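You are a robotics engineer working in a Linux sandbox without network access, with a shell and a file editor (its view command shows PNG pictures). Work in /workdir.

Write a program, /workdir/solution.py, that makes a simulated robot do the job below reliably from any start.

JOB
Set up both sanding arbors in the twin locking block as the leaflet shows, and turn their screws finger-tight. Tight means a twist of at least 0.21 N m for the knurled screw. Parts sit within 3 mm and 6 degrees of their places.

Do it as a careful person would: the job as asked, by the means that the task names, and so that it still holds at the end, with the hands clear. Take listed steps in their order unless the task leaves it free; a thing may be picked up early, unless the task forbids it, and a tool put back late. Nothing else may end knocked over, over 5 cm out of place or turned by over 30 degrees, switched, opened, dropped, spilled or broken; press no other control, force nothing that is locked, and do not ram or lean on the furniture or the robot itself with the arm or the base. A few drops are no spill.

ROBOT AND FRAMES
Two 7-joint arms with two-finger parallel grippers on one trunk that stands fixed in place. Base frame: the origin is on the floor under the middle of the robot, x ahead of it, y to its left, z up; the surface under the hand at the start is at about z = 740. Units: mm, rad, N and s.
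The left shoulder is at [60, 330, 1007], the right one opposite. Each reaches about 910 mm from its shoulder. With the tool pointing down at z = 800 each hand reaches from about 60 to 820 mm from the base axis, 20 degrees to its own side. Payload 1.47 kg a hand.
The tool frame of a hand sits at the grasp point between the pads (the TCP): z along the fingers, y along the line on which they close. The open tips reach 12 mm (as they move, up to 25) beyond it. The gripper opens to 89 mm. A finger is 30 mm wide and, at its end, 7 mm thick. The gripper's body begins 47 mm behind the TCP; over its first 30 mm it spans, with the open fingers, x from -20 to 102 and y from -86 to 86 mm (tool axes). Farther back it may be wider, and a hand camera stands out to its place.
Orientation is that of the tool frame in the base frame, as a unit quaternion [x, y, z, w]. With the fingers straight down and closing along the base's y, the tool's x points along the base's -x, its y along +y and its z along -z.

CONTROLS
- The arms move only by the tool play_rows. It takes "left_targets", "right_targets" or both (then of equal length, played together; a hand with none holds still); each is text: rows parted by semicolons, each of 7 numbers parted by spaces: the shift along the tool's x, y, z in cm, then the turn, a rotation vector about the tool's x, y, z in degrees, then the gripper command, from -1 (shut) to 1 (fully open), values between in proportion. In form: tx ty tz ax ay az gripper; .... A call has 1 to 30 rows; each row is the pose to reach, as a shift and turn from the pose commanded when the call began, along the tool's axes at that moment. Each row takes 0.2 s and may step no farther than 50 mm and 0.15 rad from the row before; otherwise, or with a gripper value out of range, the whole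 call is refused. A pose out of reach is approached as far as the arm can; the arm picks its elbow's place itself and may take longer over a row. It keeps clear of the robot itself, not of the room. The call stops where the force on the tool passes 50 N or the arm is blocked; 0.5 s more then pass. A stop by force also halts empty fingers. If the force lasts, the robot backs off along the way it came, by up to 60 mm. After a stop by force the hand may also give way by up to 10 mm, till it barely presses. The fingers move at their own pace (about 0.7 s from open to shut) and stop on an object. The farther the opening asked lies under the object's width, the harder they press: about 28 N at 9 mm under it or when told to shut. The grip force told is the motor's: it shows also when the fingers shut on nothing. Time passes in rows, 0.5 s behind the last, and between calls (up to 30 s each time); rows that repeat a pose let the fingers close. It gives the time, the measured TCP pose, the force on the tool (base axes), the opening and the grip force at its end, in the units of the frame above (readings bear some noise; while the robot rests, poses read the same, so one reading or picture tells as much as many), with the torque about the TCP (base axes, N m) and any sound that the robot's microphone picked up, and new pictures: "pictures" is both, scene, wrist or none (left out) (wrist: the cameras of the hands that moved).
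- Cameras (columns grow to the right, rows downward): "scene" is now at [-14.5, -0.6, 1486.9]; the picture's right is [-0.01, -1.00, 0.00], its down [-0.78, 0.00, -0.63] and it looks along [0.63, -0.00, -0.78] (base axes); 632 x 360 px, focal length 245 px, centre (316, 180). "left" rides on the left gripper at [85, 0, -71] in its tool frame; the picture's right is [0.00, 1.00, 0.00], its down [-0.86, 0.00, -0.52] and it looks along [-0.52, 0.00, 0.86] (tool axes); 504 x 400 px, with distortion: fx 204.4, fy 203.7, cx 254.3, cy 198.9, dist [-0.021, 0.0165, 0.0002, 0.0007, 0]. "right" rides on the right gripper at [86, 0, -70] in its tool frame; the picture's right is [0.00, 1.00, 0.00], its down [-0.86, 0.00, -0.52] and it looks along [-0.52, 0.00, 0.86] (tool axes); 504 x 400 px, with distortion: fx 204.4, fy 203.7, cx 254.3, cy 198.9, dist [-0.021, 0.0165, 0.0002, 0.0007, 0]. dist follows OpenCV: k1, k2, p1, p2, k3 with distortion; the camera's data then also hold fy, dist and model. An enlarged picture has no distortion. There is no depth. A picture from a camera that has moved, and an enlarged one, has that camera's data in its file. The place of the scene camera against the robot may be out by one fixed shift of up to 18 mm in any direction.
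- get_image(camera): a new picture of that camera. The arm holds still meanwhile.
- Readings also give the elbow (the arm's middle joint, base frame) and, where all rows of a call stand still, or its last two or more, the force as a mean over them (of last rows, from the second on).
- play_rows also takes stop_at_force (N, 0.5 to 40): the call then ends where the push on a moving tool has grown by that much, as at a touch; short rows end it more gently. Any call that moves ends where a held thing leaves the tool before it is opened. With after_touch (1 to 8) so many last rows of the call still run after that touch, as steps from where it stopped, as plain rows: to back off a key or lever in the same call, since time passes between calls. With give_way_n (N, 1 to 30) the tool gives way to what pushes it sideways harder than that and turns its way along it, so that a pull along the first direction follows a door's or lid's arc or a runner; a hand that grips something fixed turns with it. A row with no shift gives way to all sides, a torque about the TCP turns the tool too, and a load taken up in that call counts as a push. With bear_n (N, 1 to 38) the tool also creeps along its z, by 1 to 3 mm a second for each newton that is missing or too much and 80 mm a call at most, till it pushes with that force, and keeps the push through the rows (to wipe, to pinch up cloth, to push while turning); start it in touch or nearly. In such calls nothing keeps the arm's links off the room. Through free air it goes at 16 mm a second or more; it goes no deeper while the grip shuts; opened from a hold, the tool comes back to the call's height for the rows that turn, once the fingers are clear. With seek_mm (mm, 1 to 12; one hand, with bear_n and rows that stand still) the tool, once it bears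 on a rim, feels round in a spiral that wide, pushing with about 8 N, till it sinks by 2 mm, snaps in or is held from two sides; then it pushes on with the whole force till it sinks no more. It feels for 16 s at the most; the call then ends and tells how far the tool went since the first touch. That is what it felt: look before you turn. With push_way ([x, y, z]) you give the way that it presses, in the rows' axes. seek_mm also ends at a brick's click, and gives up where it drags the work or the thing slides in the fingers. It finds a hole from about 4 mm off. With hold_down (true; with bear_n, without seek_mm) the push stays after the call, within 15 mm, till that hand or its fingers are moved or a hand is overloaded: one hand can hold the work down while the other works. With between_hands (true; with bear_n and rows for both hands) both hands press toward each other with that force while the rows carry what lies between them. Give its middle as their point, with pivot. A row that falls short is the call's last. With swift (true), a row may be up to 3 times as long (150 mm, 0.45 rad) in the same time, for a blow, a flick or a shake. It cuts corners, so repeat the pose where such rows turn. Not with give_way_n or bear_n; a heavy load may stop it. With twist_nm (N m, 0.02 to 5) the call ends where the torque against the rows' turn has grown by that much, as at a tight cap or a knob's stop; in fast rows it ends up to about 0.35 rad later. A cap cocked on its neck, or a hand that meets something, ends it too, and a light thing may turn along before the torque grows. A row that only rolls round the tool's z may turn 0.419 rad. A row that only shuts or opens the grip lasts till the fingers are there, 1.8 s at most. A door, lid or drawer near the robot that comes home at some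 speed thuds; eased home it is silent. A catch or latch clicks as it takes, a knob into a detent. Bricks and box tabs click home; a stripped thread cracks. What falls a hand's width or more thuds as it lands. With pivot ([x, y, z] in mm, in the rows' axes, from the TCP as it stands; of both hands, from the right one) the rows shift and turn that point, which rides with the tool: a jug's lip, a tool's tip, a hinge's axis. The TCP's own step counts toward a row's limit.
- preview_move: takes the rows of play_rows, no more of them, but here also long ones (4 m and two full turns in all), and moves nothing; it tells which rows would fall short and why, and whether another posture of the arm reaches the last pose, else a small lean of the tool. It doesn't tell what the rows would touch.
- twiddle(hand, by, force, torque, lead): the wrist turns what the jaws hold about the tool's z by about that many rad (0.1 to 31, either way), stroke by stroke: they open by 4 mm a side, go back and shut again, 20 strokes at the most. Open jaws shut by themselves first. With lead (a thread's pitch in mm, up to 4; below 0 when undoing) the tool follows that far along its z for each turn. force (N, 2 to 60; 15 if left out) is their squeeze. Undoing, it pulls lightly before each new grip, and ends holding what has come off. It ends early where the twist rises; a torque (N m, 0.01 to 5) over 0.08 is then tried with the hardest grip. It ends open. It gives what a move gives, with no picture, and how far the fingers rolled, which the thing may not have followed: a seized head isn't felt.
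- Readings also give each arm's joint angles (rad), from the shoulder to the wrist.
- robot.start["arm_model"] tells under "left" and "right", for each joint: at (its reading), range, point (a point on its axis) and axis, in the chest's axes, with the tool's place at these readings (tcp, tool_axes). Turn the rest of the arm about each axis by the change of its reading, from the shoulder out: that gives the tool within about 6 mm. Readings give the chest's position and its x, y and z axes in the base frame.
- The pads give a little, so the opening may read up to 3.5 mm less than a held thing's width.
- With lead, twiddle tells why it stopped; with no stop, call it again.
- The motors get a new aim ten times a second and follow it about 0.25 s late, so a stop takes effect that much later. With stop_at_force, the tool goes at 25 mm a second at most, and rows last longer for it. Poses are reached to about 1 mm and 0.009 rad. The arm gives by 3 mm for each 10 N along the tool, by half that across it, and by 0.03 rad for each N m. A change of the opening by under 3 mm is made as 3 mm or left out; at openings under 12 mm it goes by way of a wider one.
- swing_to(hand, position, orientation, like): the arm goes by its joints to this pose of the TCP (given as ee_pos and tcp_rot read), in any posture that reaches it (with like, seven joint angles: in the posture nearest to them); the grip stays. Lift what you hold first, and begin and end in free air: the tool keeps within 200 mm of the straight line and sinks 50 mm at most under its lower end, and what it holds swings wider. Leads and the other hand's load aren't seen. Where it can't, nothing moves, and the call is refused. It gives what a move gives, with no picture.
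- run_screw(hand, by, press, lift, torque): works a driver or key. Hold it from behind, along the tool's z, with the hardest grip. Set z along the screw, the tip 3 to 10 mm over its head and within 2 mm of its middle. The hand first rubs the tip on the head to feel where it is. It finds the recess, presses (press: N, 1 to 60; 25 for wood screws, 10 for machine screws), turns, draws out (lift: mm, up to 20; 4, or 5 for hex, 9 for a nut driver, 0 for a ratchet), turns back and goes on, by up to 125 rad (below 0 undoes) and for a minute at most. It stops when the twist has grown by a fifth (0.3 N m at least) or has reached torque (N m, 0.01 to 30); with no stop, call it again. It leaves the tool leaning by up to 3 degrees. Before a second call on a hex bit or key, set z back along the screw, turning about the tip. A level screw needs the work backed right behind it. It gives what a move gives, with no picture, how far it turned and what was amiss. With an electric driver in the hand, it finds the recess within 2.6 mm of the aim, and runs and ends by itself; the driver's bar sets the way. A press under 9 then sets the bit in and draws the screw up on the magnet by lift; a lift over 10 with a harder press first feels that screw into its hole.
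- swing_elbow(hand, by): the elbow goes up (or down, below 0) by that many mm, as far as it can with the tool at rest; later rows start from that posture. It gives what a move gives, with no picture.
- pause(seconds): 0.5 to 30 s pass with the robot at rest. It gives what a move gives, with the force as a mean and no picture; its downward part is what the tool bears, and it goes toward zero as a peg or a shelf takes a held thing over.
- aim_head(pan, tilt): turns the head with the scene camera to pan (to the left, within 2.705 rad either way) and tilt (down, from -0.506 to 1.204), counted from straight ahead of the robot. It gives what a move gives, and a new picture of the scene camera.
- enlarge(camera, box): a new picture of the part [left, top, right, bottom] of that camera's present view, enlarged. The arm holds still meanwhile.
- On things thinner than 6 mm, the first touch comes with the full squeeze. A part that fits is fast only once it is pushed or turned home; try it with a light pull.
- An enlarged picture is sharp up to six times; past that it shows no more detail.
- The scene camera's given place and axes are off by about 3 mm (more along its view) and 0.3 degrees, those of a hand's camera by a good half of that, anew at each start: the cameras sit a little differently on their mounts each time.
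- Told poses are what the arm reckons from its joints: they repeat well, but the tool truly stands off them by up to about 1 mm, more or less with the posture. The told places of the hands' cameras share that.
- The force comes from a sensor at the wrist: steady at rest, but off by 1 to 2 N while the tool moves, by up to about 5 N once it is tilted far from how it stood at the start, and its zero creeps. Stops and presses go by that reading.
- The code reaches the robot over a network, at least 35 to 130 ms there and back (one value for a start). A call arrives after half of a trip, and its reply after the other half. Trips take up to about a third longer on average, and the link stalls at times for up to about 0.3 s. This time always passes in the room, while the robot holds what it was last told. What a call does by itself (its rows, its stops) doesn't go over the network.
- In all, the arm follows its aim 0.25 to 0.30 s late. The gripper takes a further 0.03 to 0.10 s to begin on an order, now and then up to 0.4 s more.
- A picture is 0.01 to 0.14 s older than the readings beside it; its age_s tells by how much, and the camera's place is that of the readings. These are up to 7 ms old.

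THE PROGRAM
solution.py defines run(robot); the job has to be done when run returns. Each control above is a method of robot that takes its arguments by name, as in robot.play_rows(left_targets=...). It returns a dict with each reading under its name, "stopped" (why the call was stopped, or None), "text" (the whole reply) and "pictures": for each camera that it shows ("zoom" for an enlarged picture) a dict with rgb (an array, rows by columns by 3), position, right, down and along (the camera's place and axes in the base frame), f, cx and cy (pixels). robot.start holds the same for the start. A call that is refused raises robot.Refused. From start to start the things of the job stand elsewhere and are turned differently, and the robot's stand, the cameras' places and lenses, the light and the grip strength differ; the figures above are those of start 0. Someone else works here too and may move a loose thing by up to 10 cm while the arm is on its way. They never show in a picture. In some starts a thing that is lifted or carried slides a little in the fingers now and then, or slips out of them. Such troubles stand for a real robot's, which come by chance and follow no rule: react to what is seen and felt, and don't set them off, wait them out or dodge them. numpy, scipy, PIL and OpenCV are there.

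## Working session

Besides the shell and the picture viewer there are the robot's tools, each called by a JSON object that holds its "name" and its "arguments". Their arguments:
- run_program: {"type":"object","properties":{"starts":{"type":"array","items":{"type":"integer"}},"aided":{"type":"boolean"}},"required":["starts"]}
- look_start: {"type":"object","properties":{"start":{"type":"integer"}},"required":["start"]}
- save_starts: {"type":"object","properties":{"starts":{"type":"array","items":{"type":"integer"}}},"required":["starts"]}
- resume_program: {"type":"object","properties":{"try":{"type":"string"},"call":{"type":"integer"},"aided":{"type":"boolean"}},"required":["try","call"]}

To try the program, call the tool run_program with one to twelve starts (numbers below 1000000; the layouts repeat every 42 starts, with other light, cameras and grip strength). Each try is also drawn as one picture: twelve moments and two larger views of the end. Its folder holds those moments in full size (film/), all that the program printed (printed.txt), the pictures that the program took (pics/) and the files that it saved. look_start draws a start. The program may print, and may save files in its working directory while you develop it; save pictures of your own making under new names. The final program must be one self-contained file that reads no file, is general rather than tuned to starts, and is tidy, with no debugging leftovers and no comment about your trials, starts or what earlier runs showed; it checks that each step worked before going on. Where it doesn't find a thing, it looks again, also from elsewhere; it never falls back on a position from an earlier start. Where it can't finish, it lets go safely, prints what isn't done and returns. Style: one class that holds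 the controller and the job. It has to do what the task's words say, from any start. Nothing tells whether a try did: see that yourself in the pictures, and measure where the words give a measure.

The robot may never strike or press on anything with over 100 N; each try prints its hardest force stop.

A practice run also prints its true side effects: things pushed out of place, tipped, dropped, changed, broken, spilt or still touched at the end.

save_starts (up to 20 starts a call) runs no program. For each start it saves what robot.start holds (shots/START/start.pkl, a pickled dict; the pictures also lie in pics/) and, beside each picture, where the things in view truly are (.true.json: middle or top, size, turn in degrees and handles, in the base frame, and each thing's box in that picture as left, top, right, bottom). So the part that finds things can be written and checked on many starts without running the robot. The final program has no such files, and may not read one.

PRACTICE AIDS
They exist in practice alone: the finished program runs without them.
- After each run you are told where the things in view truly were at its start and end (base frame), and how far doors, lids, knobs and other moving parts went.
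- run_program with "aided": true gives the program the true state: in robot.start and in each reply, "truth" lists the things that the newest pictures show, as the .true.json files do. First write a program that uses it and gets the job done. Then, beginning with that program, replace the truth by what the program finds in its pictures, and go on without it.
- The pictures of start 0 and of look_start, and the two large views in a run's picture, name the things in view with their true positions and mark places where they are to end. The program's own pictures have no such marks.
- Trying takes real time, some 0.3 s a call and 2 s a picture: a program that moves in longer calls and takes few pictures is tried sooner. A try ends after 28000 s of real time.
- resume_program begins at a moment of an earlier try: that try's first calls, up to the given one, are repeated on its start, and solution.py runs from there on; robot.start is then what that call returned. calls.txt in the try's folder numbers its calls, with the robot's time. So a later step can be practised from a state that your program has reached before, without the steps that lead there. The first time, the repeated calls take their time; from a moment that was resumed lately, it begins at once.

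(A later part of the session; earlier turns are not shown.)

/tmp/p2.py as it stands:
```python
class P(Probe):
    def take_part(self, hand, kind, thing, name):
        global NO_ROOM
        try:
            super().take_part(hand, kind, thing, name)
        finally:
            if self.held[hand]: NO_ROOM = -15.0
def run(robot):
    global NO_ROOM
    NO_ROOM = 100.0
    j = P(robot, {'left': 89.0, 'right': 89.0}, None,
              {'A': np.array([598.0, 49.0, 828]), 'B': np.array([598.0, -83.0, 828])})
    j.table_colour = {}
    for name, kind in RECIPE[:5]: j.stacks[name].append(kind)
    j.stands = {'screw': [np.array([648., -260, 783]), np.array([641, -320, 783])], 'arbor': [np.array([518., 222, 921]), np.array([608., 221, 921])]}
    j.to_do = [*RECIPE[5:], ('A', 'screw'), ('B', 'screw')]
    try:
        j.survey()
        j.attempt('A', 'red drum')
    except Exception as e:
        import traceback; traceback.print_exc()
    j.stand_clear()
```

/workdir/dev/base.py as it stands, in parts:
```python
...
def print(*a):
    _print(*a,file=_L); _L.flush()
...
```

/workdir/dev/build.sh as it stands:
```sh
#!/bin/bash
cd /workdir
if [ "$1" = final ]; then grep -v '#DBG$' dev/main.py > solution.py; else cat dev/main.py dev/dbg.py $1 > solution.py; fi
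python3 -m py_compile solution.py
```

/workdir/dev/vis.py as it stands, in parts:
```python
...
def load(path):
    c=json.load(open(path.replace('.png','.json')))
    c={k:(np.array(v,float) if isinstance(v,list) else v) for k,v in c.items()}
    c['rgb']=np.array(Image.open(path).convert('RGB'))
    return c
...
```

```bash
cd /workdir; cmp solution.py dev/final_v14.py && echo final_in_place; grep -v "stock\|newkey" runs/052_start38/log.txt | awk -F'[][]' '($2>=728 && $2<=766)' | cut -c1-330; echo; for r in 043_start38 044_start39 045_start153 051_start188; do echo == $r; grep -v "stock\|newkey" runs/$r/log.txt | grep -A9 "laid on its face" | cut -c1-190 | head -10;  grep "CLEAR PLACE" runs/$r/log.txt; done
```

```text
final_in_place
[729]   . r [493.6, -199.0, 831.9] yaw -0 F [0.2, -0.5, 0.0] Tz 0.0 w 70.0 0.1 j [0.3, 0.2, -0.0, 2.3, 0.0, 0.7, -2.8] {'stop_at_force': 7}  
[729]   . pic 39 right
[729] OUTLINE {'kind': 'lying red drum', 'top': array([ 493.81, -199.32,  796.  ]), 'middle': array([ 493.81, -199.32,  768.  ]), 'axis': array([1., 0., 0.]), 'score': 0.5837526783355613}
[732]   . r [493.5, -199.0, 829.8] yaw -0 F [0.3, -0.4, 0.1] Tz 0.0 w 70.0 0.0 j [0.3, 0.2, -0.0, 2.3, 0.0, 0.7, -2.8]   
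[736]   . r [493.9, -199.2, 783.9] yaw -0 F [0.1, -0.6, 0.2] Tz 0.0 w 70.0 0.1 j [0.3, 0.3, 0.0, 2.3, 0.0, 0.6, -2.8] {'stop_at_force': 7}  
[737]   . r [494.0, -199.0, 784.4] yaw -0 F [-0.1, -0.1, 0.7] Tz 0.0 w 53.2 5.5 j [0.3, 0.3, 0.0, 2.3, 0.0, 0.6, -2.8]   
[737] grasp 56 53.2 5.5
[737] CLEAR PLACE 9.5 [ 493. -197.  767.] -162.93 390.45
[737] SETBACK Setback('the red drum has to be laid on its face first')
[743]   . r [494.0, -198.8, 1010.2] yaw -0 F [0.2, -0.9, -0.9] Tz -0.01 w 53.2 5.6 j [0.3, -0.1, 0.0, 2.0, 0.0, 1.2, -2.8]   
[749]   . r [492.9, -198.3, 1009.5] yaw -125 F [0.2, -0.4, -0.6] Tz 0.05 w 53.2 4.9 j [0.2, -0.4, -0.1, 2.5, 0.8, 0.7, -1.4]   
[751]   . r [493.1, -196.2, 1009.4] yaw -163 F [0.1, -0.4, -0.6] Tz 0.05 w 53.2 5.3 j [0.8, -0.4, -0.2, 2.7, 1.3, -0.3, -1.2]   
[752]   . r [493.2, -197.1, 1009.6] yaw -163 F [0.4, -0.5, -0.6] Tz 0.08 w 53.2 5.3 j [0.8, -0.4, -0.2, 2.7, 1.3, -0.3, -1.2]   
[756]   . r [493.0, -196.9, 930.3] yaw -163 F [0.5, -0.6, -0.3] Tz 0.09 w 50.7 0.0 j [1.3, -0.2, -0.9, 2.9, 0.4, -0.6, -0.4] {'stop_at_force': 9} stopped in row 18 (right hand): the held thing left the tool; the commanded pose is now the measured one thud
[756] SOUND heard: thud
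[757]   . r [493.1, -197.0, 930.6] yaw -163 F [0.4, -0.5, -0.2] Tz 0.07 w 70.0 0.1 j [1.3, -0.2, -0.9, 2.9, 0.4, -0.6, -0.4]   thud, thud
[757] SOUND heard: thud, thud
[759]   . l [518.4, 182.5, 1099.6] yaw 2 F [-0.8, 0.3, -0.6] Tz 0.0 w 88.5 0.0 j [0.2, 0.0, 0.1, 1.6, -0.0, 1.5, -2.8]   
[760]   . l [518.1, 183.6, 1099.5] yaw 2 F [-1.1, 0.3, -1.1] Tz -0.01 w 88.5 0.1 j [0.2, 0.0, 0.1, 1.6, 0.0, 1.5, -2.8]   
[760]   . pic 41 left
[762]   . r [492.6, -197.4, 1010.2] yaw -163 F [0.3, -1.6, -0.3] Tz 0.17 w 70.0 0.0 j [0.7, -0.4, -0.1, 2.7, 1.3, -0.3, -1.2]   

== 043_start38
[610] SETBACK Setback('the red drum has to be laid on its face first')
[616]   . r [530.5, -264.2, 1010.4] yaw -6 F [-0.1, -0.3, -0.4] Tz -0.01 w 53.5 5.6 j [0.3, -0.0, -0.1, 1.9, -0.0, 1.2, -2.9]   
[623]   . r [423.3, 83.0, 1009.6] yaw -131 F [-0.1, -0.9, -0.7] Tz 0.06 w 52.9 4.5 j [-0.5, -0.4, 1.4, 2.3, 1.8, 0.2, -1.5]   
[624]   . r [423.2, 83.0, 1009.5] yaw -131 F [0.0, -0.5, -0.4] Tz 0.05 w 52.9 5.1 j [-0.5, -0.4, 1.4, 2.3, 1.8, 0.2, -1.5]   
[629]   . r [423.4, 82.6, 899.1] yaw -131 F [0.3, -0.9, -0.2] Tz 0.1 w 52.9 4.6 j [-0.8, -0.7, 1.7, 2.3, 2.4, 0.5, -1.8] {'stop_at_force': 9}  
[636]   . r [422.2, 82.6, 772.4] yaw -131 F [0.0, -0.4, -0.3] Tz 0.04 w 52.9 5.2 j [-1.0, -1.1, 2.0, 2.3, 2.8, 0.7, -1.9] {'stop_at_force': 9} stopped in row 30 (right hand): the force on th
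[637]   . r [422.6, 83.2, 767.9] yaw -131 F [-2.5, -1.8, 5.4] Tz 0.06 w 52.9 5.1 j [-1.0, -1.1, 2.0, 2.3, 2.8, 0.7, -1.9] {'stop_at_force': 9}  
[639]   . r [422.5, 83.3, 767.9] yaw -131 F [0.1, -0.5, 0.1] Tz 0.06 w 69.7 0.1 j [-1.0, -1.1, 2.0, 2.3, 2.8, 0.7, -1.9]   
[642]   . r [423.3, 84.3, 1007.1] yaw -131 F [0.3, -0.6, 0.1] Tz 0.07 w 69.7 0.0 j [-0.5, -0.4, 1.4, 2.3, 1.8, 0.2, -1.4]   
[642]   . r [422.1, 83.0, 1009.5] yaw -131 F [0.0, -0.5, 0.0] Tz 0.04 w 69.7 0.1 j [-0.5, -0.5, 1.4, 2.3, 1.8, 0.2, -1.4]   
[610] CLEAR PLACE 10.1 [423.  83. 767.] -131.31 307.97
== 044_start39
[619] SETBACK Setback('the red drum has to be laid on its face first')
[625]   . r [577.7, -437.1, 1009.9] yaw -126 F [0.0, -0.2, -0.3] Tz -0.01 w 53.5 9.7 j [0.2, 0.2, -0.4, 1.7, 0.1, 1.3, -1.2]   
[629]   . r [423.0, 82.6, 1009.5] yaw -131 F [-0.4, -0.6, 1.0] Tz -0.08 w 53.1 8.6 j [1.7, -0.1, -0.7, 2.5, 0.8, -0.3, -0.8]   
[630]   . r [423.1, 83.9, 1009.4] yaw -131 F [-0.1, -0.4, 1.0] Tz -0.07 w 53.1 8.5 j [1.7, -0.1, -0.7, 2.4, 0.8, -0.3, -0.8]   
[635]   . r [422.8, 83.7, 898.7] yaw -131 F [0.1, -0.4, 0.6] Tz -0.05 w 53.1 8.8 j [1.7, 0.4, -1.0, 2.5, -0.5, -0.7, 0.6] {'stop_at_force': 9}  
[641]   . r [423.4, 83.1, 773.5] yaw -131 F [0.2, -0.5, 2.0] Tz -0.03 w 53.5 9.1 j [1.5, 0.9, -0.7, 2.4, -0.3, -1.0, 0.7] {'stop_at_force': 9} stopped in row 30 (right hand): the force on th
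[643]   . r [423.2, 83.1, 773.2] yaw -131 F [-0.6, -0.5, 0.4] Tz -0.1 w 53.1 8.4 j [1.5, 0.9, -0.7, 2.4, -0.3, -1.0, 0.7] {'stop_at_force': 9} stopped in row 2 (right hand): the force on the
[644]   . r [423.3, 83.2, 773.5] yaw -131 F [0.0, -0.5, 1.1] Tz -0.06 w 69.6 0.0 j [1.5, 0.9, -0.7, 2.4, -0.3, -1.0, 0.7]   
[647]   . r [422.6, 84.1, 1009.9] yaw -131 F [-0.5, -0.6, 1.1] Tz -0.08 w 69.6 0.0 j [1.8, -0.1, -0.7, 2.4, 0.9, -0.3, -0.8]   
[652]   . r [359.2, -400.0, 1080.1] yaw -33 F [-0.1, -0.4, 0.4] Tz 0.0 w 69.6 0.0 j [0.8, -0.8, -0.6, 2.2, -0.4, 1.6, -2.3]   
[619] CLEAR PLACE 28.88 [423.  83. 767.] -131.31 307.97
== 045_start153
[572] SETBACK Setback('the blue drum has to be laid on its face first')
[578]   . r [466.4, -44.8, 1009.9] yaw -48 F [0.3, 0.7, -1.1] Tz 0.0 w 53.1 5.1 j [0.5, 0.1, 0.1, 1.8, -0.0, 1.2, -1.7]   
[584]   . r [493.9, -39.3, 1010.6] yaw -146 F [0.6, -0.1, -1.5] Tz -0.01 w 53.1 5.2 j [0.3, -0.1, 0.5, 2.2, 2.2, -0.1, -2.1]   
[584]   . r [493.2, -38.5, 1010.2] yaw -146 F [0.2, 0.3, -1.8] Tz -0.04 w 53.1 5.0 j [0.3, -0.1, 0.5, 2.2, 2.2, -0.1, -2.1]   
[590]   . r [493.8, -38.8, 898.7] yaw -146 F [0.3, 0.4, -1.7] Tz -0.05 w 53.1 5.3 j [-1.1, -0.3, 1.8, 2.4, 2.6, 0.3, -2.4] {'stop_at_force': 9}  
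[596]   . r [493.6, -39.5, 768.8] yaw -146 F [0.2, 0.5, -1.8] Tz -0.06 w 52.8 4.6 j [-1.4, -0.7, 2.1, 2.4, 2.9, 0.6, -2.3] {'stop_at_force': 9} stopped in row 30 (right hand): the force on t
[597]   . r [493.7, -38.0, 767.0] yaw -146 F [0.0, 0.5, -1.2] Tz -0.05 w 52.8 4.9 j [-1.4, -0.8, 2.1, 2.4, 2.9, 0.6, -2.3] {'stop_at_force': 9} stopped in row 1 (right hand): the force on th
[599]   . r [493.7, -38.0, 767.0] yaw -146 F [0.1, 0.4, -0.9] Tz -0.06 w 69.6 0.0 j [-1.4, -0.8, 2.1, 2.4, 2.9, 0.6, -2.3]   
[601]   . r [494.1, -38.6, 1009.6] yaw -146 F [0.4, 0.2, -1.2] Tz -0.02 w 69.6 0.1 j [0.1, -0.2, 0.7, 2.3, 2.0, -0.1, -1.9]   
[607]   . r [360.8, -399.1, 1081.3] yaw -33 F [-0.2, 0.7, -0.3] Tz 0.01 w 69.6 0.0 j [0.2, -0.6, -0.3, 2.2, -0.2, 1.5, -2.6]   
[572] CLEAR PLACE 11.99 [493.63 -38.42 767.  ] -146.08 332.03
== 051_start188
[515] SETBACK Setback('the black ring has to be laid on its face first')
[521]   . l [420.9, 51.6, 1009.8] yaw 24 F [-0.3, 0.0, -0.6] Tz 0.01 w 36.0 27.5 j [0.6, -0.1, 0.1, 2.0, 0.0, 1.2, -2.1]   
[527]   . l [458.8, -76.6, 1009.4] yaw 134 F [-0.6, 1.0, -0.7] Tz -0.02 w 35.6 28.2 j [0.8, 0.0, 0.2, 2.1, 2.0, -0.2, -1.9]   
[527]   . l [457.4, -77.3, 1007.2] yaw 134 F [-1.1, 0.1, -2.7] Tz 0.06 w 35.6 28.5 j [0.8, 0.0, 0.2, 2.1, 2.0, -0.2, -1.9]   
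[529]   . l [461.3, -74.9, 1014.4] yaw 135 F [0.6, 1.7, 0.2] Tz -0.17 w 35.6 28.2 j [1.1, 0.0, -0.2, 2.0, 2.5, -0.2, -2.4]   
[530]   . l [456.1, -77.8, 1007.5] yaw 134 F [-0.6, 0.8, -0.8] Tz 0.0 w 35.6 27.9 j [1.2, 0.1, -0.2, 2.0, 2.5, -0.2, -2.4]   
[536]   . l [456.0, -78.0, 897.1] yaw 134 F [-0.1, 0.7, -0.9] Tz -0.03 w 35.6 27.9 j [1.7, 0.3, -0.9, 2.2, 2.7, 0.2, -2.5] {'stop_at_force': 9}  
[543]   . l [456.1, -77.8, 767.8] yaw 134 F [-0.2, 0.6, -0.6] Tz -0.02 w 35.6 27.8 j [1.6, 0.7, -0.8, 2.2, 2.9, 0.5, -2.5] {'stop_at_force': 9}  
[544]   . l [456.1, -77.8, 767.8] yaw 134 F [0.0, 0.4, -0.1] Tz -0.02 w 49.5 0.2 j [1.6, 0.7, -0.8, 2.2, 2.9, 0.5, -2.5]   
[547]   . l [455.8, -78.0, 1009.9] yaw 134 F [0.2, 0.9, 0.1] Tz -0.08 w 49.5 0.1 j [1.6, 0.0, -0.6, 2.1, 2.2, -0.1, -2.1]   
[354] CLEAR PLACE 28.42 [423.3   43.35 767.  ] -64.22 206.01
[515] CLEAR PLACE 18.76 [458.3  -76.65 767.  ] 134.41 290.62
```

View /workdir/runs/052_start38/film.png

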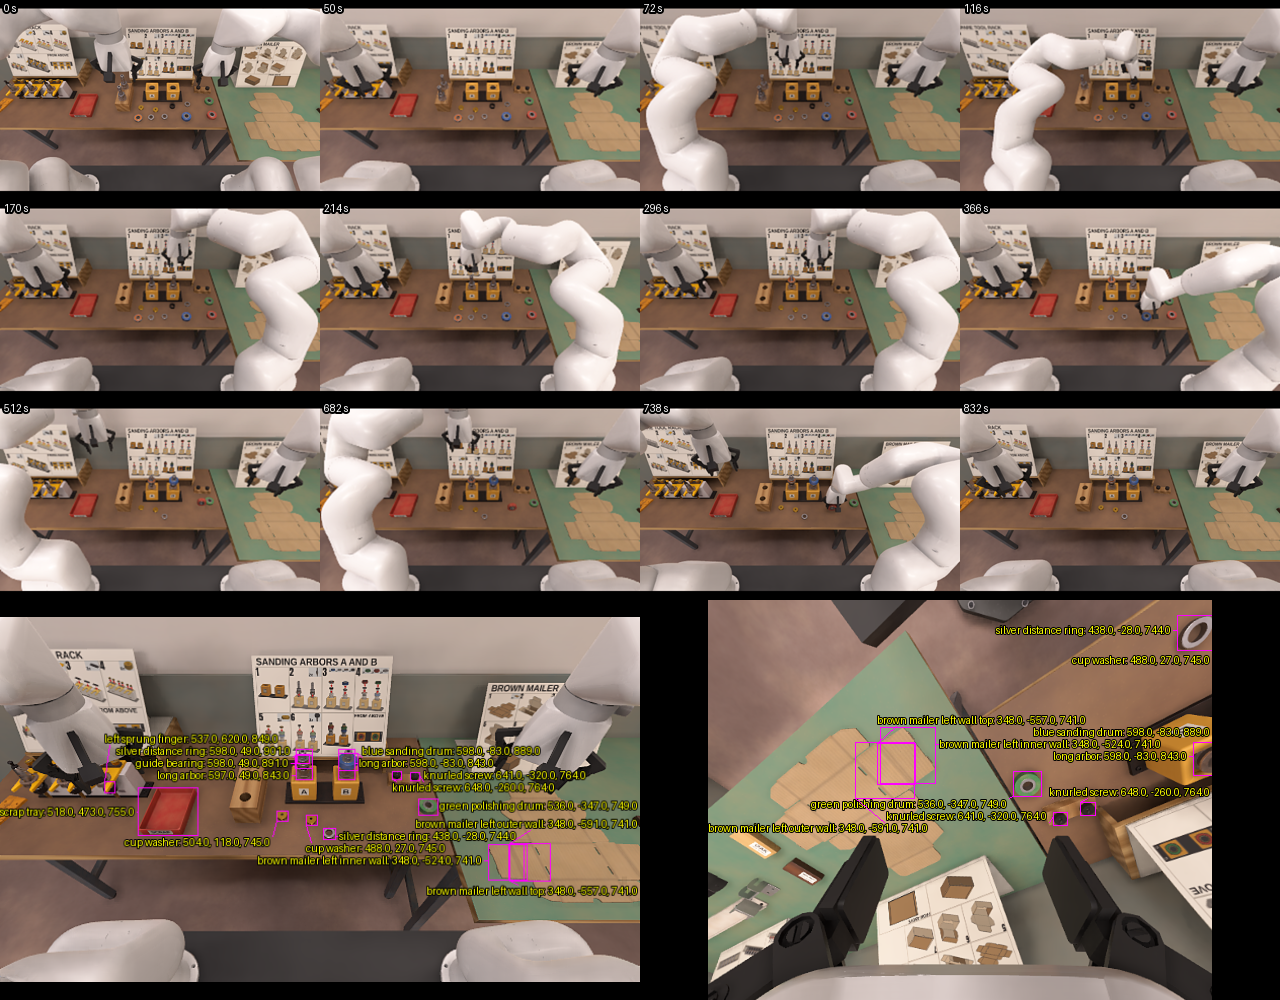

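```bash
cd /workdir; cat dev/probe.py /tmp/p2.py > /tmp/pp.py; dev/build.sh /tmp/pp.py; echo built
```

```text
built
```

{"name": "resume_program", "arguments": {"try": "043_start38", "call": 293}}

```text
start 38: the program ran to its end; ended at 851 s after 201 calls; force stops 0; side effects: none; picture: runs/053_start38/film.png
truly, at the start (base frame, mm): long arbor middle [518.0, 222.0, 835.0], turned -91.0 degrees; black distance ring middle [515.0, -79.0, 747.0], turned 95.0 degrees; guide bearing middle [427.0, 129.0, 746.0], turned 71.0 degrees; silver distance ring middle [531.0, -176.0, 744.0], turned 63.0 degrees; red sanding drum middle [444.0, -312.0, 750.0], turned 92.0 degrees; cup washer middle [504.0, 118.0, 745.0], turned 78.0 degrees; long arbor middle [608.0, 221.0, 835.0], turned -66.0 degrees; silver distance ring middle [433.0, 53.0, 744.0], turned 99.0 degrees; blue sanding drum middle [434.0, -158.0, 750.0], turned 85.0 degrees; silver distance ring middle [438.0, -28.0, 744.0], turned 85.0 degrees; green polishing drum middle [552.0, -319.0, 749.0], turned 93.0 degrees; cup washer middle [488.0, 27.0, 745.0], turned 80.0 degrees; knurled screw middle [648.0, -260.0, 764.0], turned 84.0 degrees; knurled screw middle [641.0, -320.0, 764.0], turned 84.0 degrees; screw stand middle [645.0, -290.0, 753.0], turned -96.0 degrees; arbor stand middle [563.0, 221.0, 780.0], turned -91.0 degrees
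truly, at the end (base frame, mm): long arbor middle [598.0, -83.0, 843.0], turned -89.0 degrees; guide bearing middle [597.0, 49.0, 891.0], turned 74.0 degrees; red sanding drum middle [597.0, 49.0, 916.0], turned -42.0 degrees; cup washer middle [504.0, 118.0, 745.0], turned 78.0 degrees; long arbor middle [597.0, 49.0, 843.0], turned -88.0 degrees; silver distance ring middle [597.0, 49.0, 901.0], turned 116.0 degrees; blue sanding drum middle [598.0, -83.0, 889.0], turned 82.0 degrees; silver distance ring middle [438.0, -28.0, 744.0], turned 85.0 degrees; green polishing drum middle [536.0, -347.0, 749.0], turned 93.0 degrees; cup washer middle [488.0, 27.0, 745.0], turned 80.0 degrees; knurled screw middle [648.0, -260.0, 764.0], turned 84.0 degrees; knurled screw middle [641.0, -320.0, 764.0], turned 84.0 degrees; brown mailer left inner wall middle [348.0, -524.0, 741.0], turned to 0.0 degrees (shut 90.0, open 0.0); left sprung finger middle [537.0, 620.0, 849.0], turned to -0.0 degrees (shut 0.0, open 16.0); scrap tray middle [518.0, 473.0, 755.0], turned -90.0 degrees; brown mailer left wall top middle [348.0, -557.0, 741.0], turned to 0.0 degrees (shut 90.0, open 0.0)
truly, parts that move: right sprung finger turns from 0 (shut) to 16 (open) degrees: -0 at the start, -0 to -0 on the way, -0 at the end; brown mailer left inner wall turns from 90 (shut) to 0 (open) degrees: 0 at the start, 0 to 0 on the way, 0 at the end; brown mailer left back ear turns from 90 (shut) to 0 (open) degrees: 0 at the start, 0 to 0 on the way, 0 at the end; left sprung finger turns from 0 (shut) to 16 (open) degrees: -0 at the start, -0 to -0 on the way, -0 at the end; brown mailer left wall top turns from 90 (shut) to 0 (open) degrees: 0 at the start, 0 to 0 on the way, 0 at the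 end; brown mailer left lid wing turns from 90 (shut) to 0 (open) degrees: 0 at the start, 0 to 0 on the way, 0 at the end; brown mailer left outer wall turns from 90 (shut) to 0 (open) degrees: -0 at the start, -0 to -0 on the way, -0 at the end
```

```bash
cd /workdir; cp dev/final_v14.py solution.py; R=$(ls runs | tail -1); echo $R; grep "plan\|SETBACK\|STEP\|grasp\|CLEAR\|MEASURED\|SOUND\|left the tool" runs/$R/log.txt | grep -v newkey | cut -c1-170; grep -v "stock\|newkey" runs/$R/log.txt | grep -A9 "laid on its face" | cut -c1-190 | head -10; python3 - <<'E'
import pickle
s=pickle.load(open('/workdir/shots/38/start.pkl','rb')); print(s['arm_model']['right']['range'])
E
```

```text
053_start38
[494] === STEP A red drum
[595] plan hemmed lying red drum right (10.75722978053177, -98.99999999999999, 0.0, 34)
[612] grasp 20 18.8 13.5
[612] CLEAR PLACE 30.0 [ 493. -197.  767.] -92.93 273.97
[612] SETBACK Setback('the red drum has to be moved into the clear first')
[646] === STEP A red drum
[719] plan lying red drum right (11.954819820535379, 0.0, 0.0, 70)
[738] grasp 56 53.2 5.3
[738] CLEAR PLACE 9.5 [ 493. -197.  767.] -162.93 390.45
[738] SETBACK Setback('the red drum has to be laid on its face first')
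[784] === STEP A red drum
[788] plan red drum right (11.964285714285714, -0.5415006145049865, 0.0, 70)
[795] MEASURED True 1.0
[801] grasp 56 53.5 7.7
[738] SETBACK Setback('the red drum has to be laid on its face first')
[744]   . r [494.1, -198.8, 1010.2] yaw -0 F [-0.2, -0.6, -0.5] Tz 0.0 w 53.2 4.7 j [0.3, -0.1, 0.0, 2.0, -0.0, 1.2, -2.8]   
[750]   . r [493.1, -197.8, 1009.3] yaw -125 F [0.4, -0.4, -1.5] Tz 0.07 w 53.2 5.4 j [0.2, -0.4, -0.1, 2.5, 0.8, 0.7, -1.4]   
[752]   . r [493.2, -197.2, 1010.2] yaw -163 F [0.2, -0.5, -0.8] Tz 0.07 w 53.2 5.3 j [0.8, -0.4, -0.2, 2.7, 1.4, -0.3, -1.2]   
[753]   . r [493.3, -197.0, 1010.1] yaw -163 F [0.4, -0.6, -0.6] Tz 0.08 w 53.2 5.5 j [0.8, -0.4, -0.2, 2.7, 1.4, -0.3, -1.2]   
[758]   . r [492.9, -196.7, 899.0] yaw -163 F [0.5, -0.4, -0.9] Tz 0.06 w 53.2 5.4 j [1.5, 0.0, -1.2, 2.9, -0.1, -0.7, 0.1] {'stop_at_force': 9}  
[764]   . r [494.1, -196.9, 792.1] yaw -163 F [0.5, -0.6, -0.6] Tz 0.08 w 53.2 5.4 j [1.1, 0.8, -0.8, 2.8, -0.2, -1.2, 0.6] {'stop_at_force': 9}  
[766]   . r [492.4, -197.3, 766.5] yaw -163 F [-2.1, -2.0, 5.0] Tz 0.04 w 52.9 5.3 j [1.0, 0.9, -0.7, 2.7, -0.2, -1.3, 0.6] {'stop_at_force': 9}  
[767]   . r [492.2, -197.0, 764.8] yaw -163 F [-0.1, -0.3, 0.6] Tz 0.02 w 52.9 4.8 j [1.0, 0.9, -0.7, 2.7, -0.2, -1.3, 0.6] {'stop_at_force': 9} stopped in row 1 (right hand): the force on t
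[769]   . r [493.2, -196.9, 765.1] yaw -163 F [0.1, -0.3, -0.1] Tz 0.05 w 69.7 0.2 j [1.0, 0.9, -0.7, 2.7, -0.2, -1.3, 0.6]   
Traceback (most recent call last):
  File "<stdin>", line 2, in <module>
FileNotFoundError: [Errno 2] No such file or directory: '/workdir/shots/38/start.pkl'
```

```bash
cd /workdir; cp dev/main.py dev/main_v15.py; dev/build.sh final; cp solution.py dev/final_v15.py; wc -l solution.py; awk 'length>120' solution.py; grep -n "DBG\|dbg\|self\.log\|open(\|truth\|print(" solution.py; python3 - <<'E'
import ast,re
s=open('/workdir/solution.py').read(); t=ast.parse(s)
names=[n.name for n in ast.walk(t) if isinstance(n,(ast.FunctionDef,ast.ClassDef))]+[x.id for n in t.body if isinstance(n,ast.Assign) for tg in n.targets for x in ast.walk(tg) if isinstance(x,ast.Name)]
print('unused:',[n for n in set(names) if len(re.findall(r'\b'+n+r'\b',s))<2 and n!='__init__'])
E
```

```text
1585 solution.py
649:    def lies_open(self, view, place, kind):
665:                if self.looks_like(view, place, kind) < 0.8 or not self.lies_open(view, place, kind):
686:            if any(self.covers(view, other, place) for other in like + found) or not self.lies_open(view, place, kind):
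1580:            print(f"Stopped: {trouble}. Not done: " + ", ".join(f"{kind} on {name}" for name, kind in self.to_do))
unused: []
```

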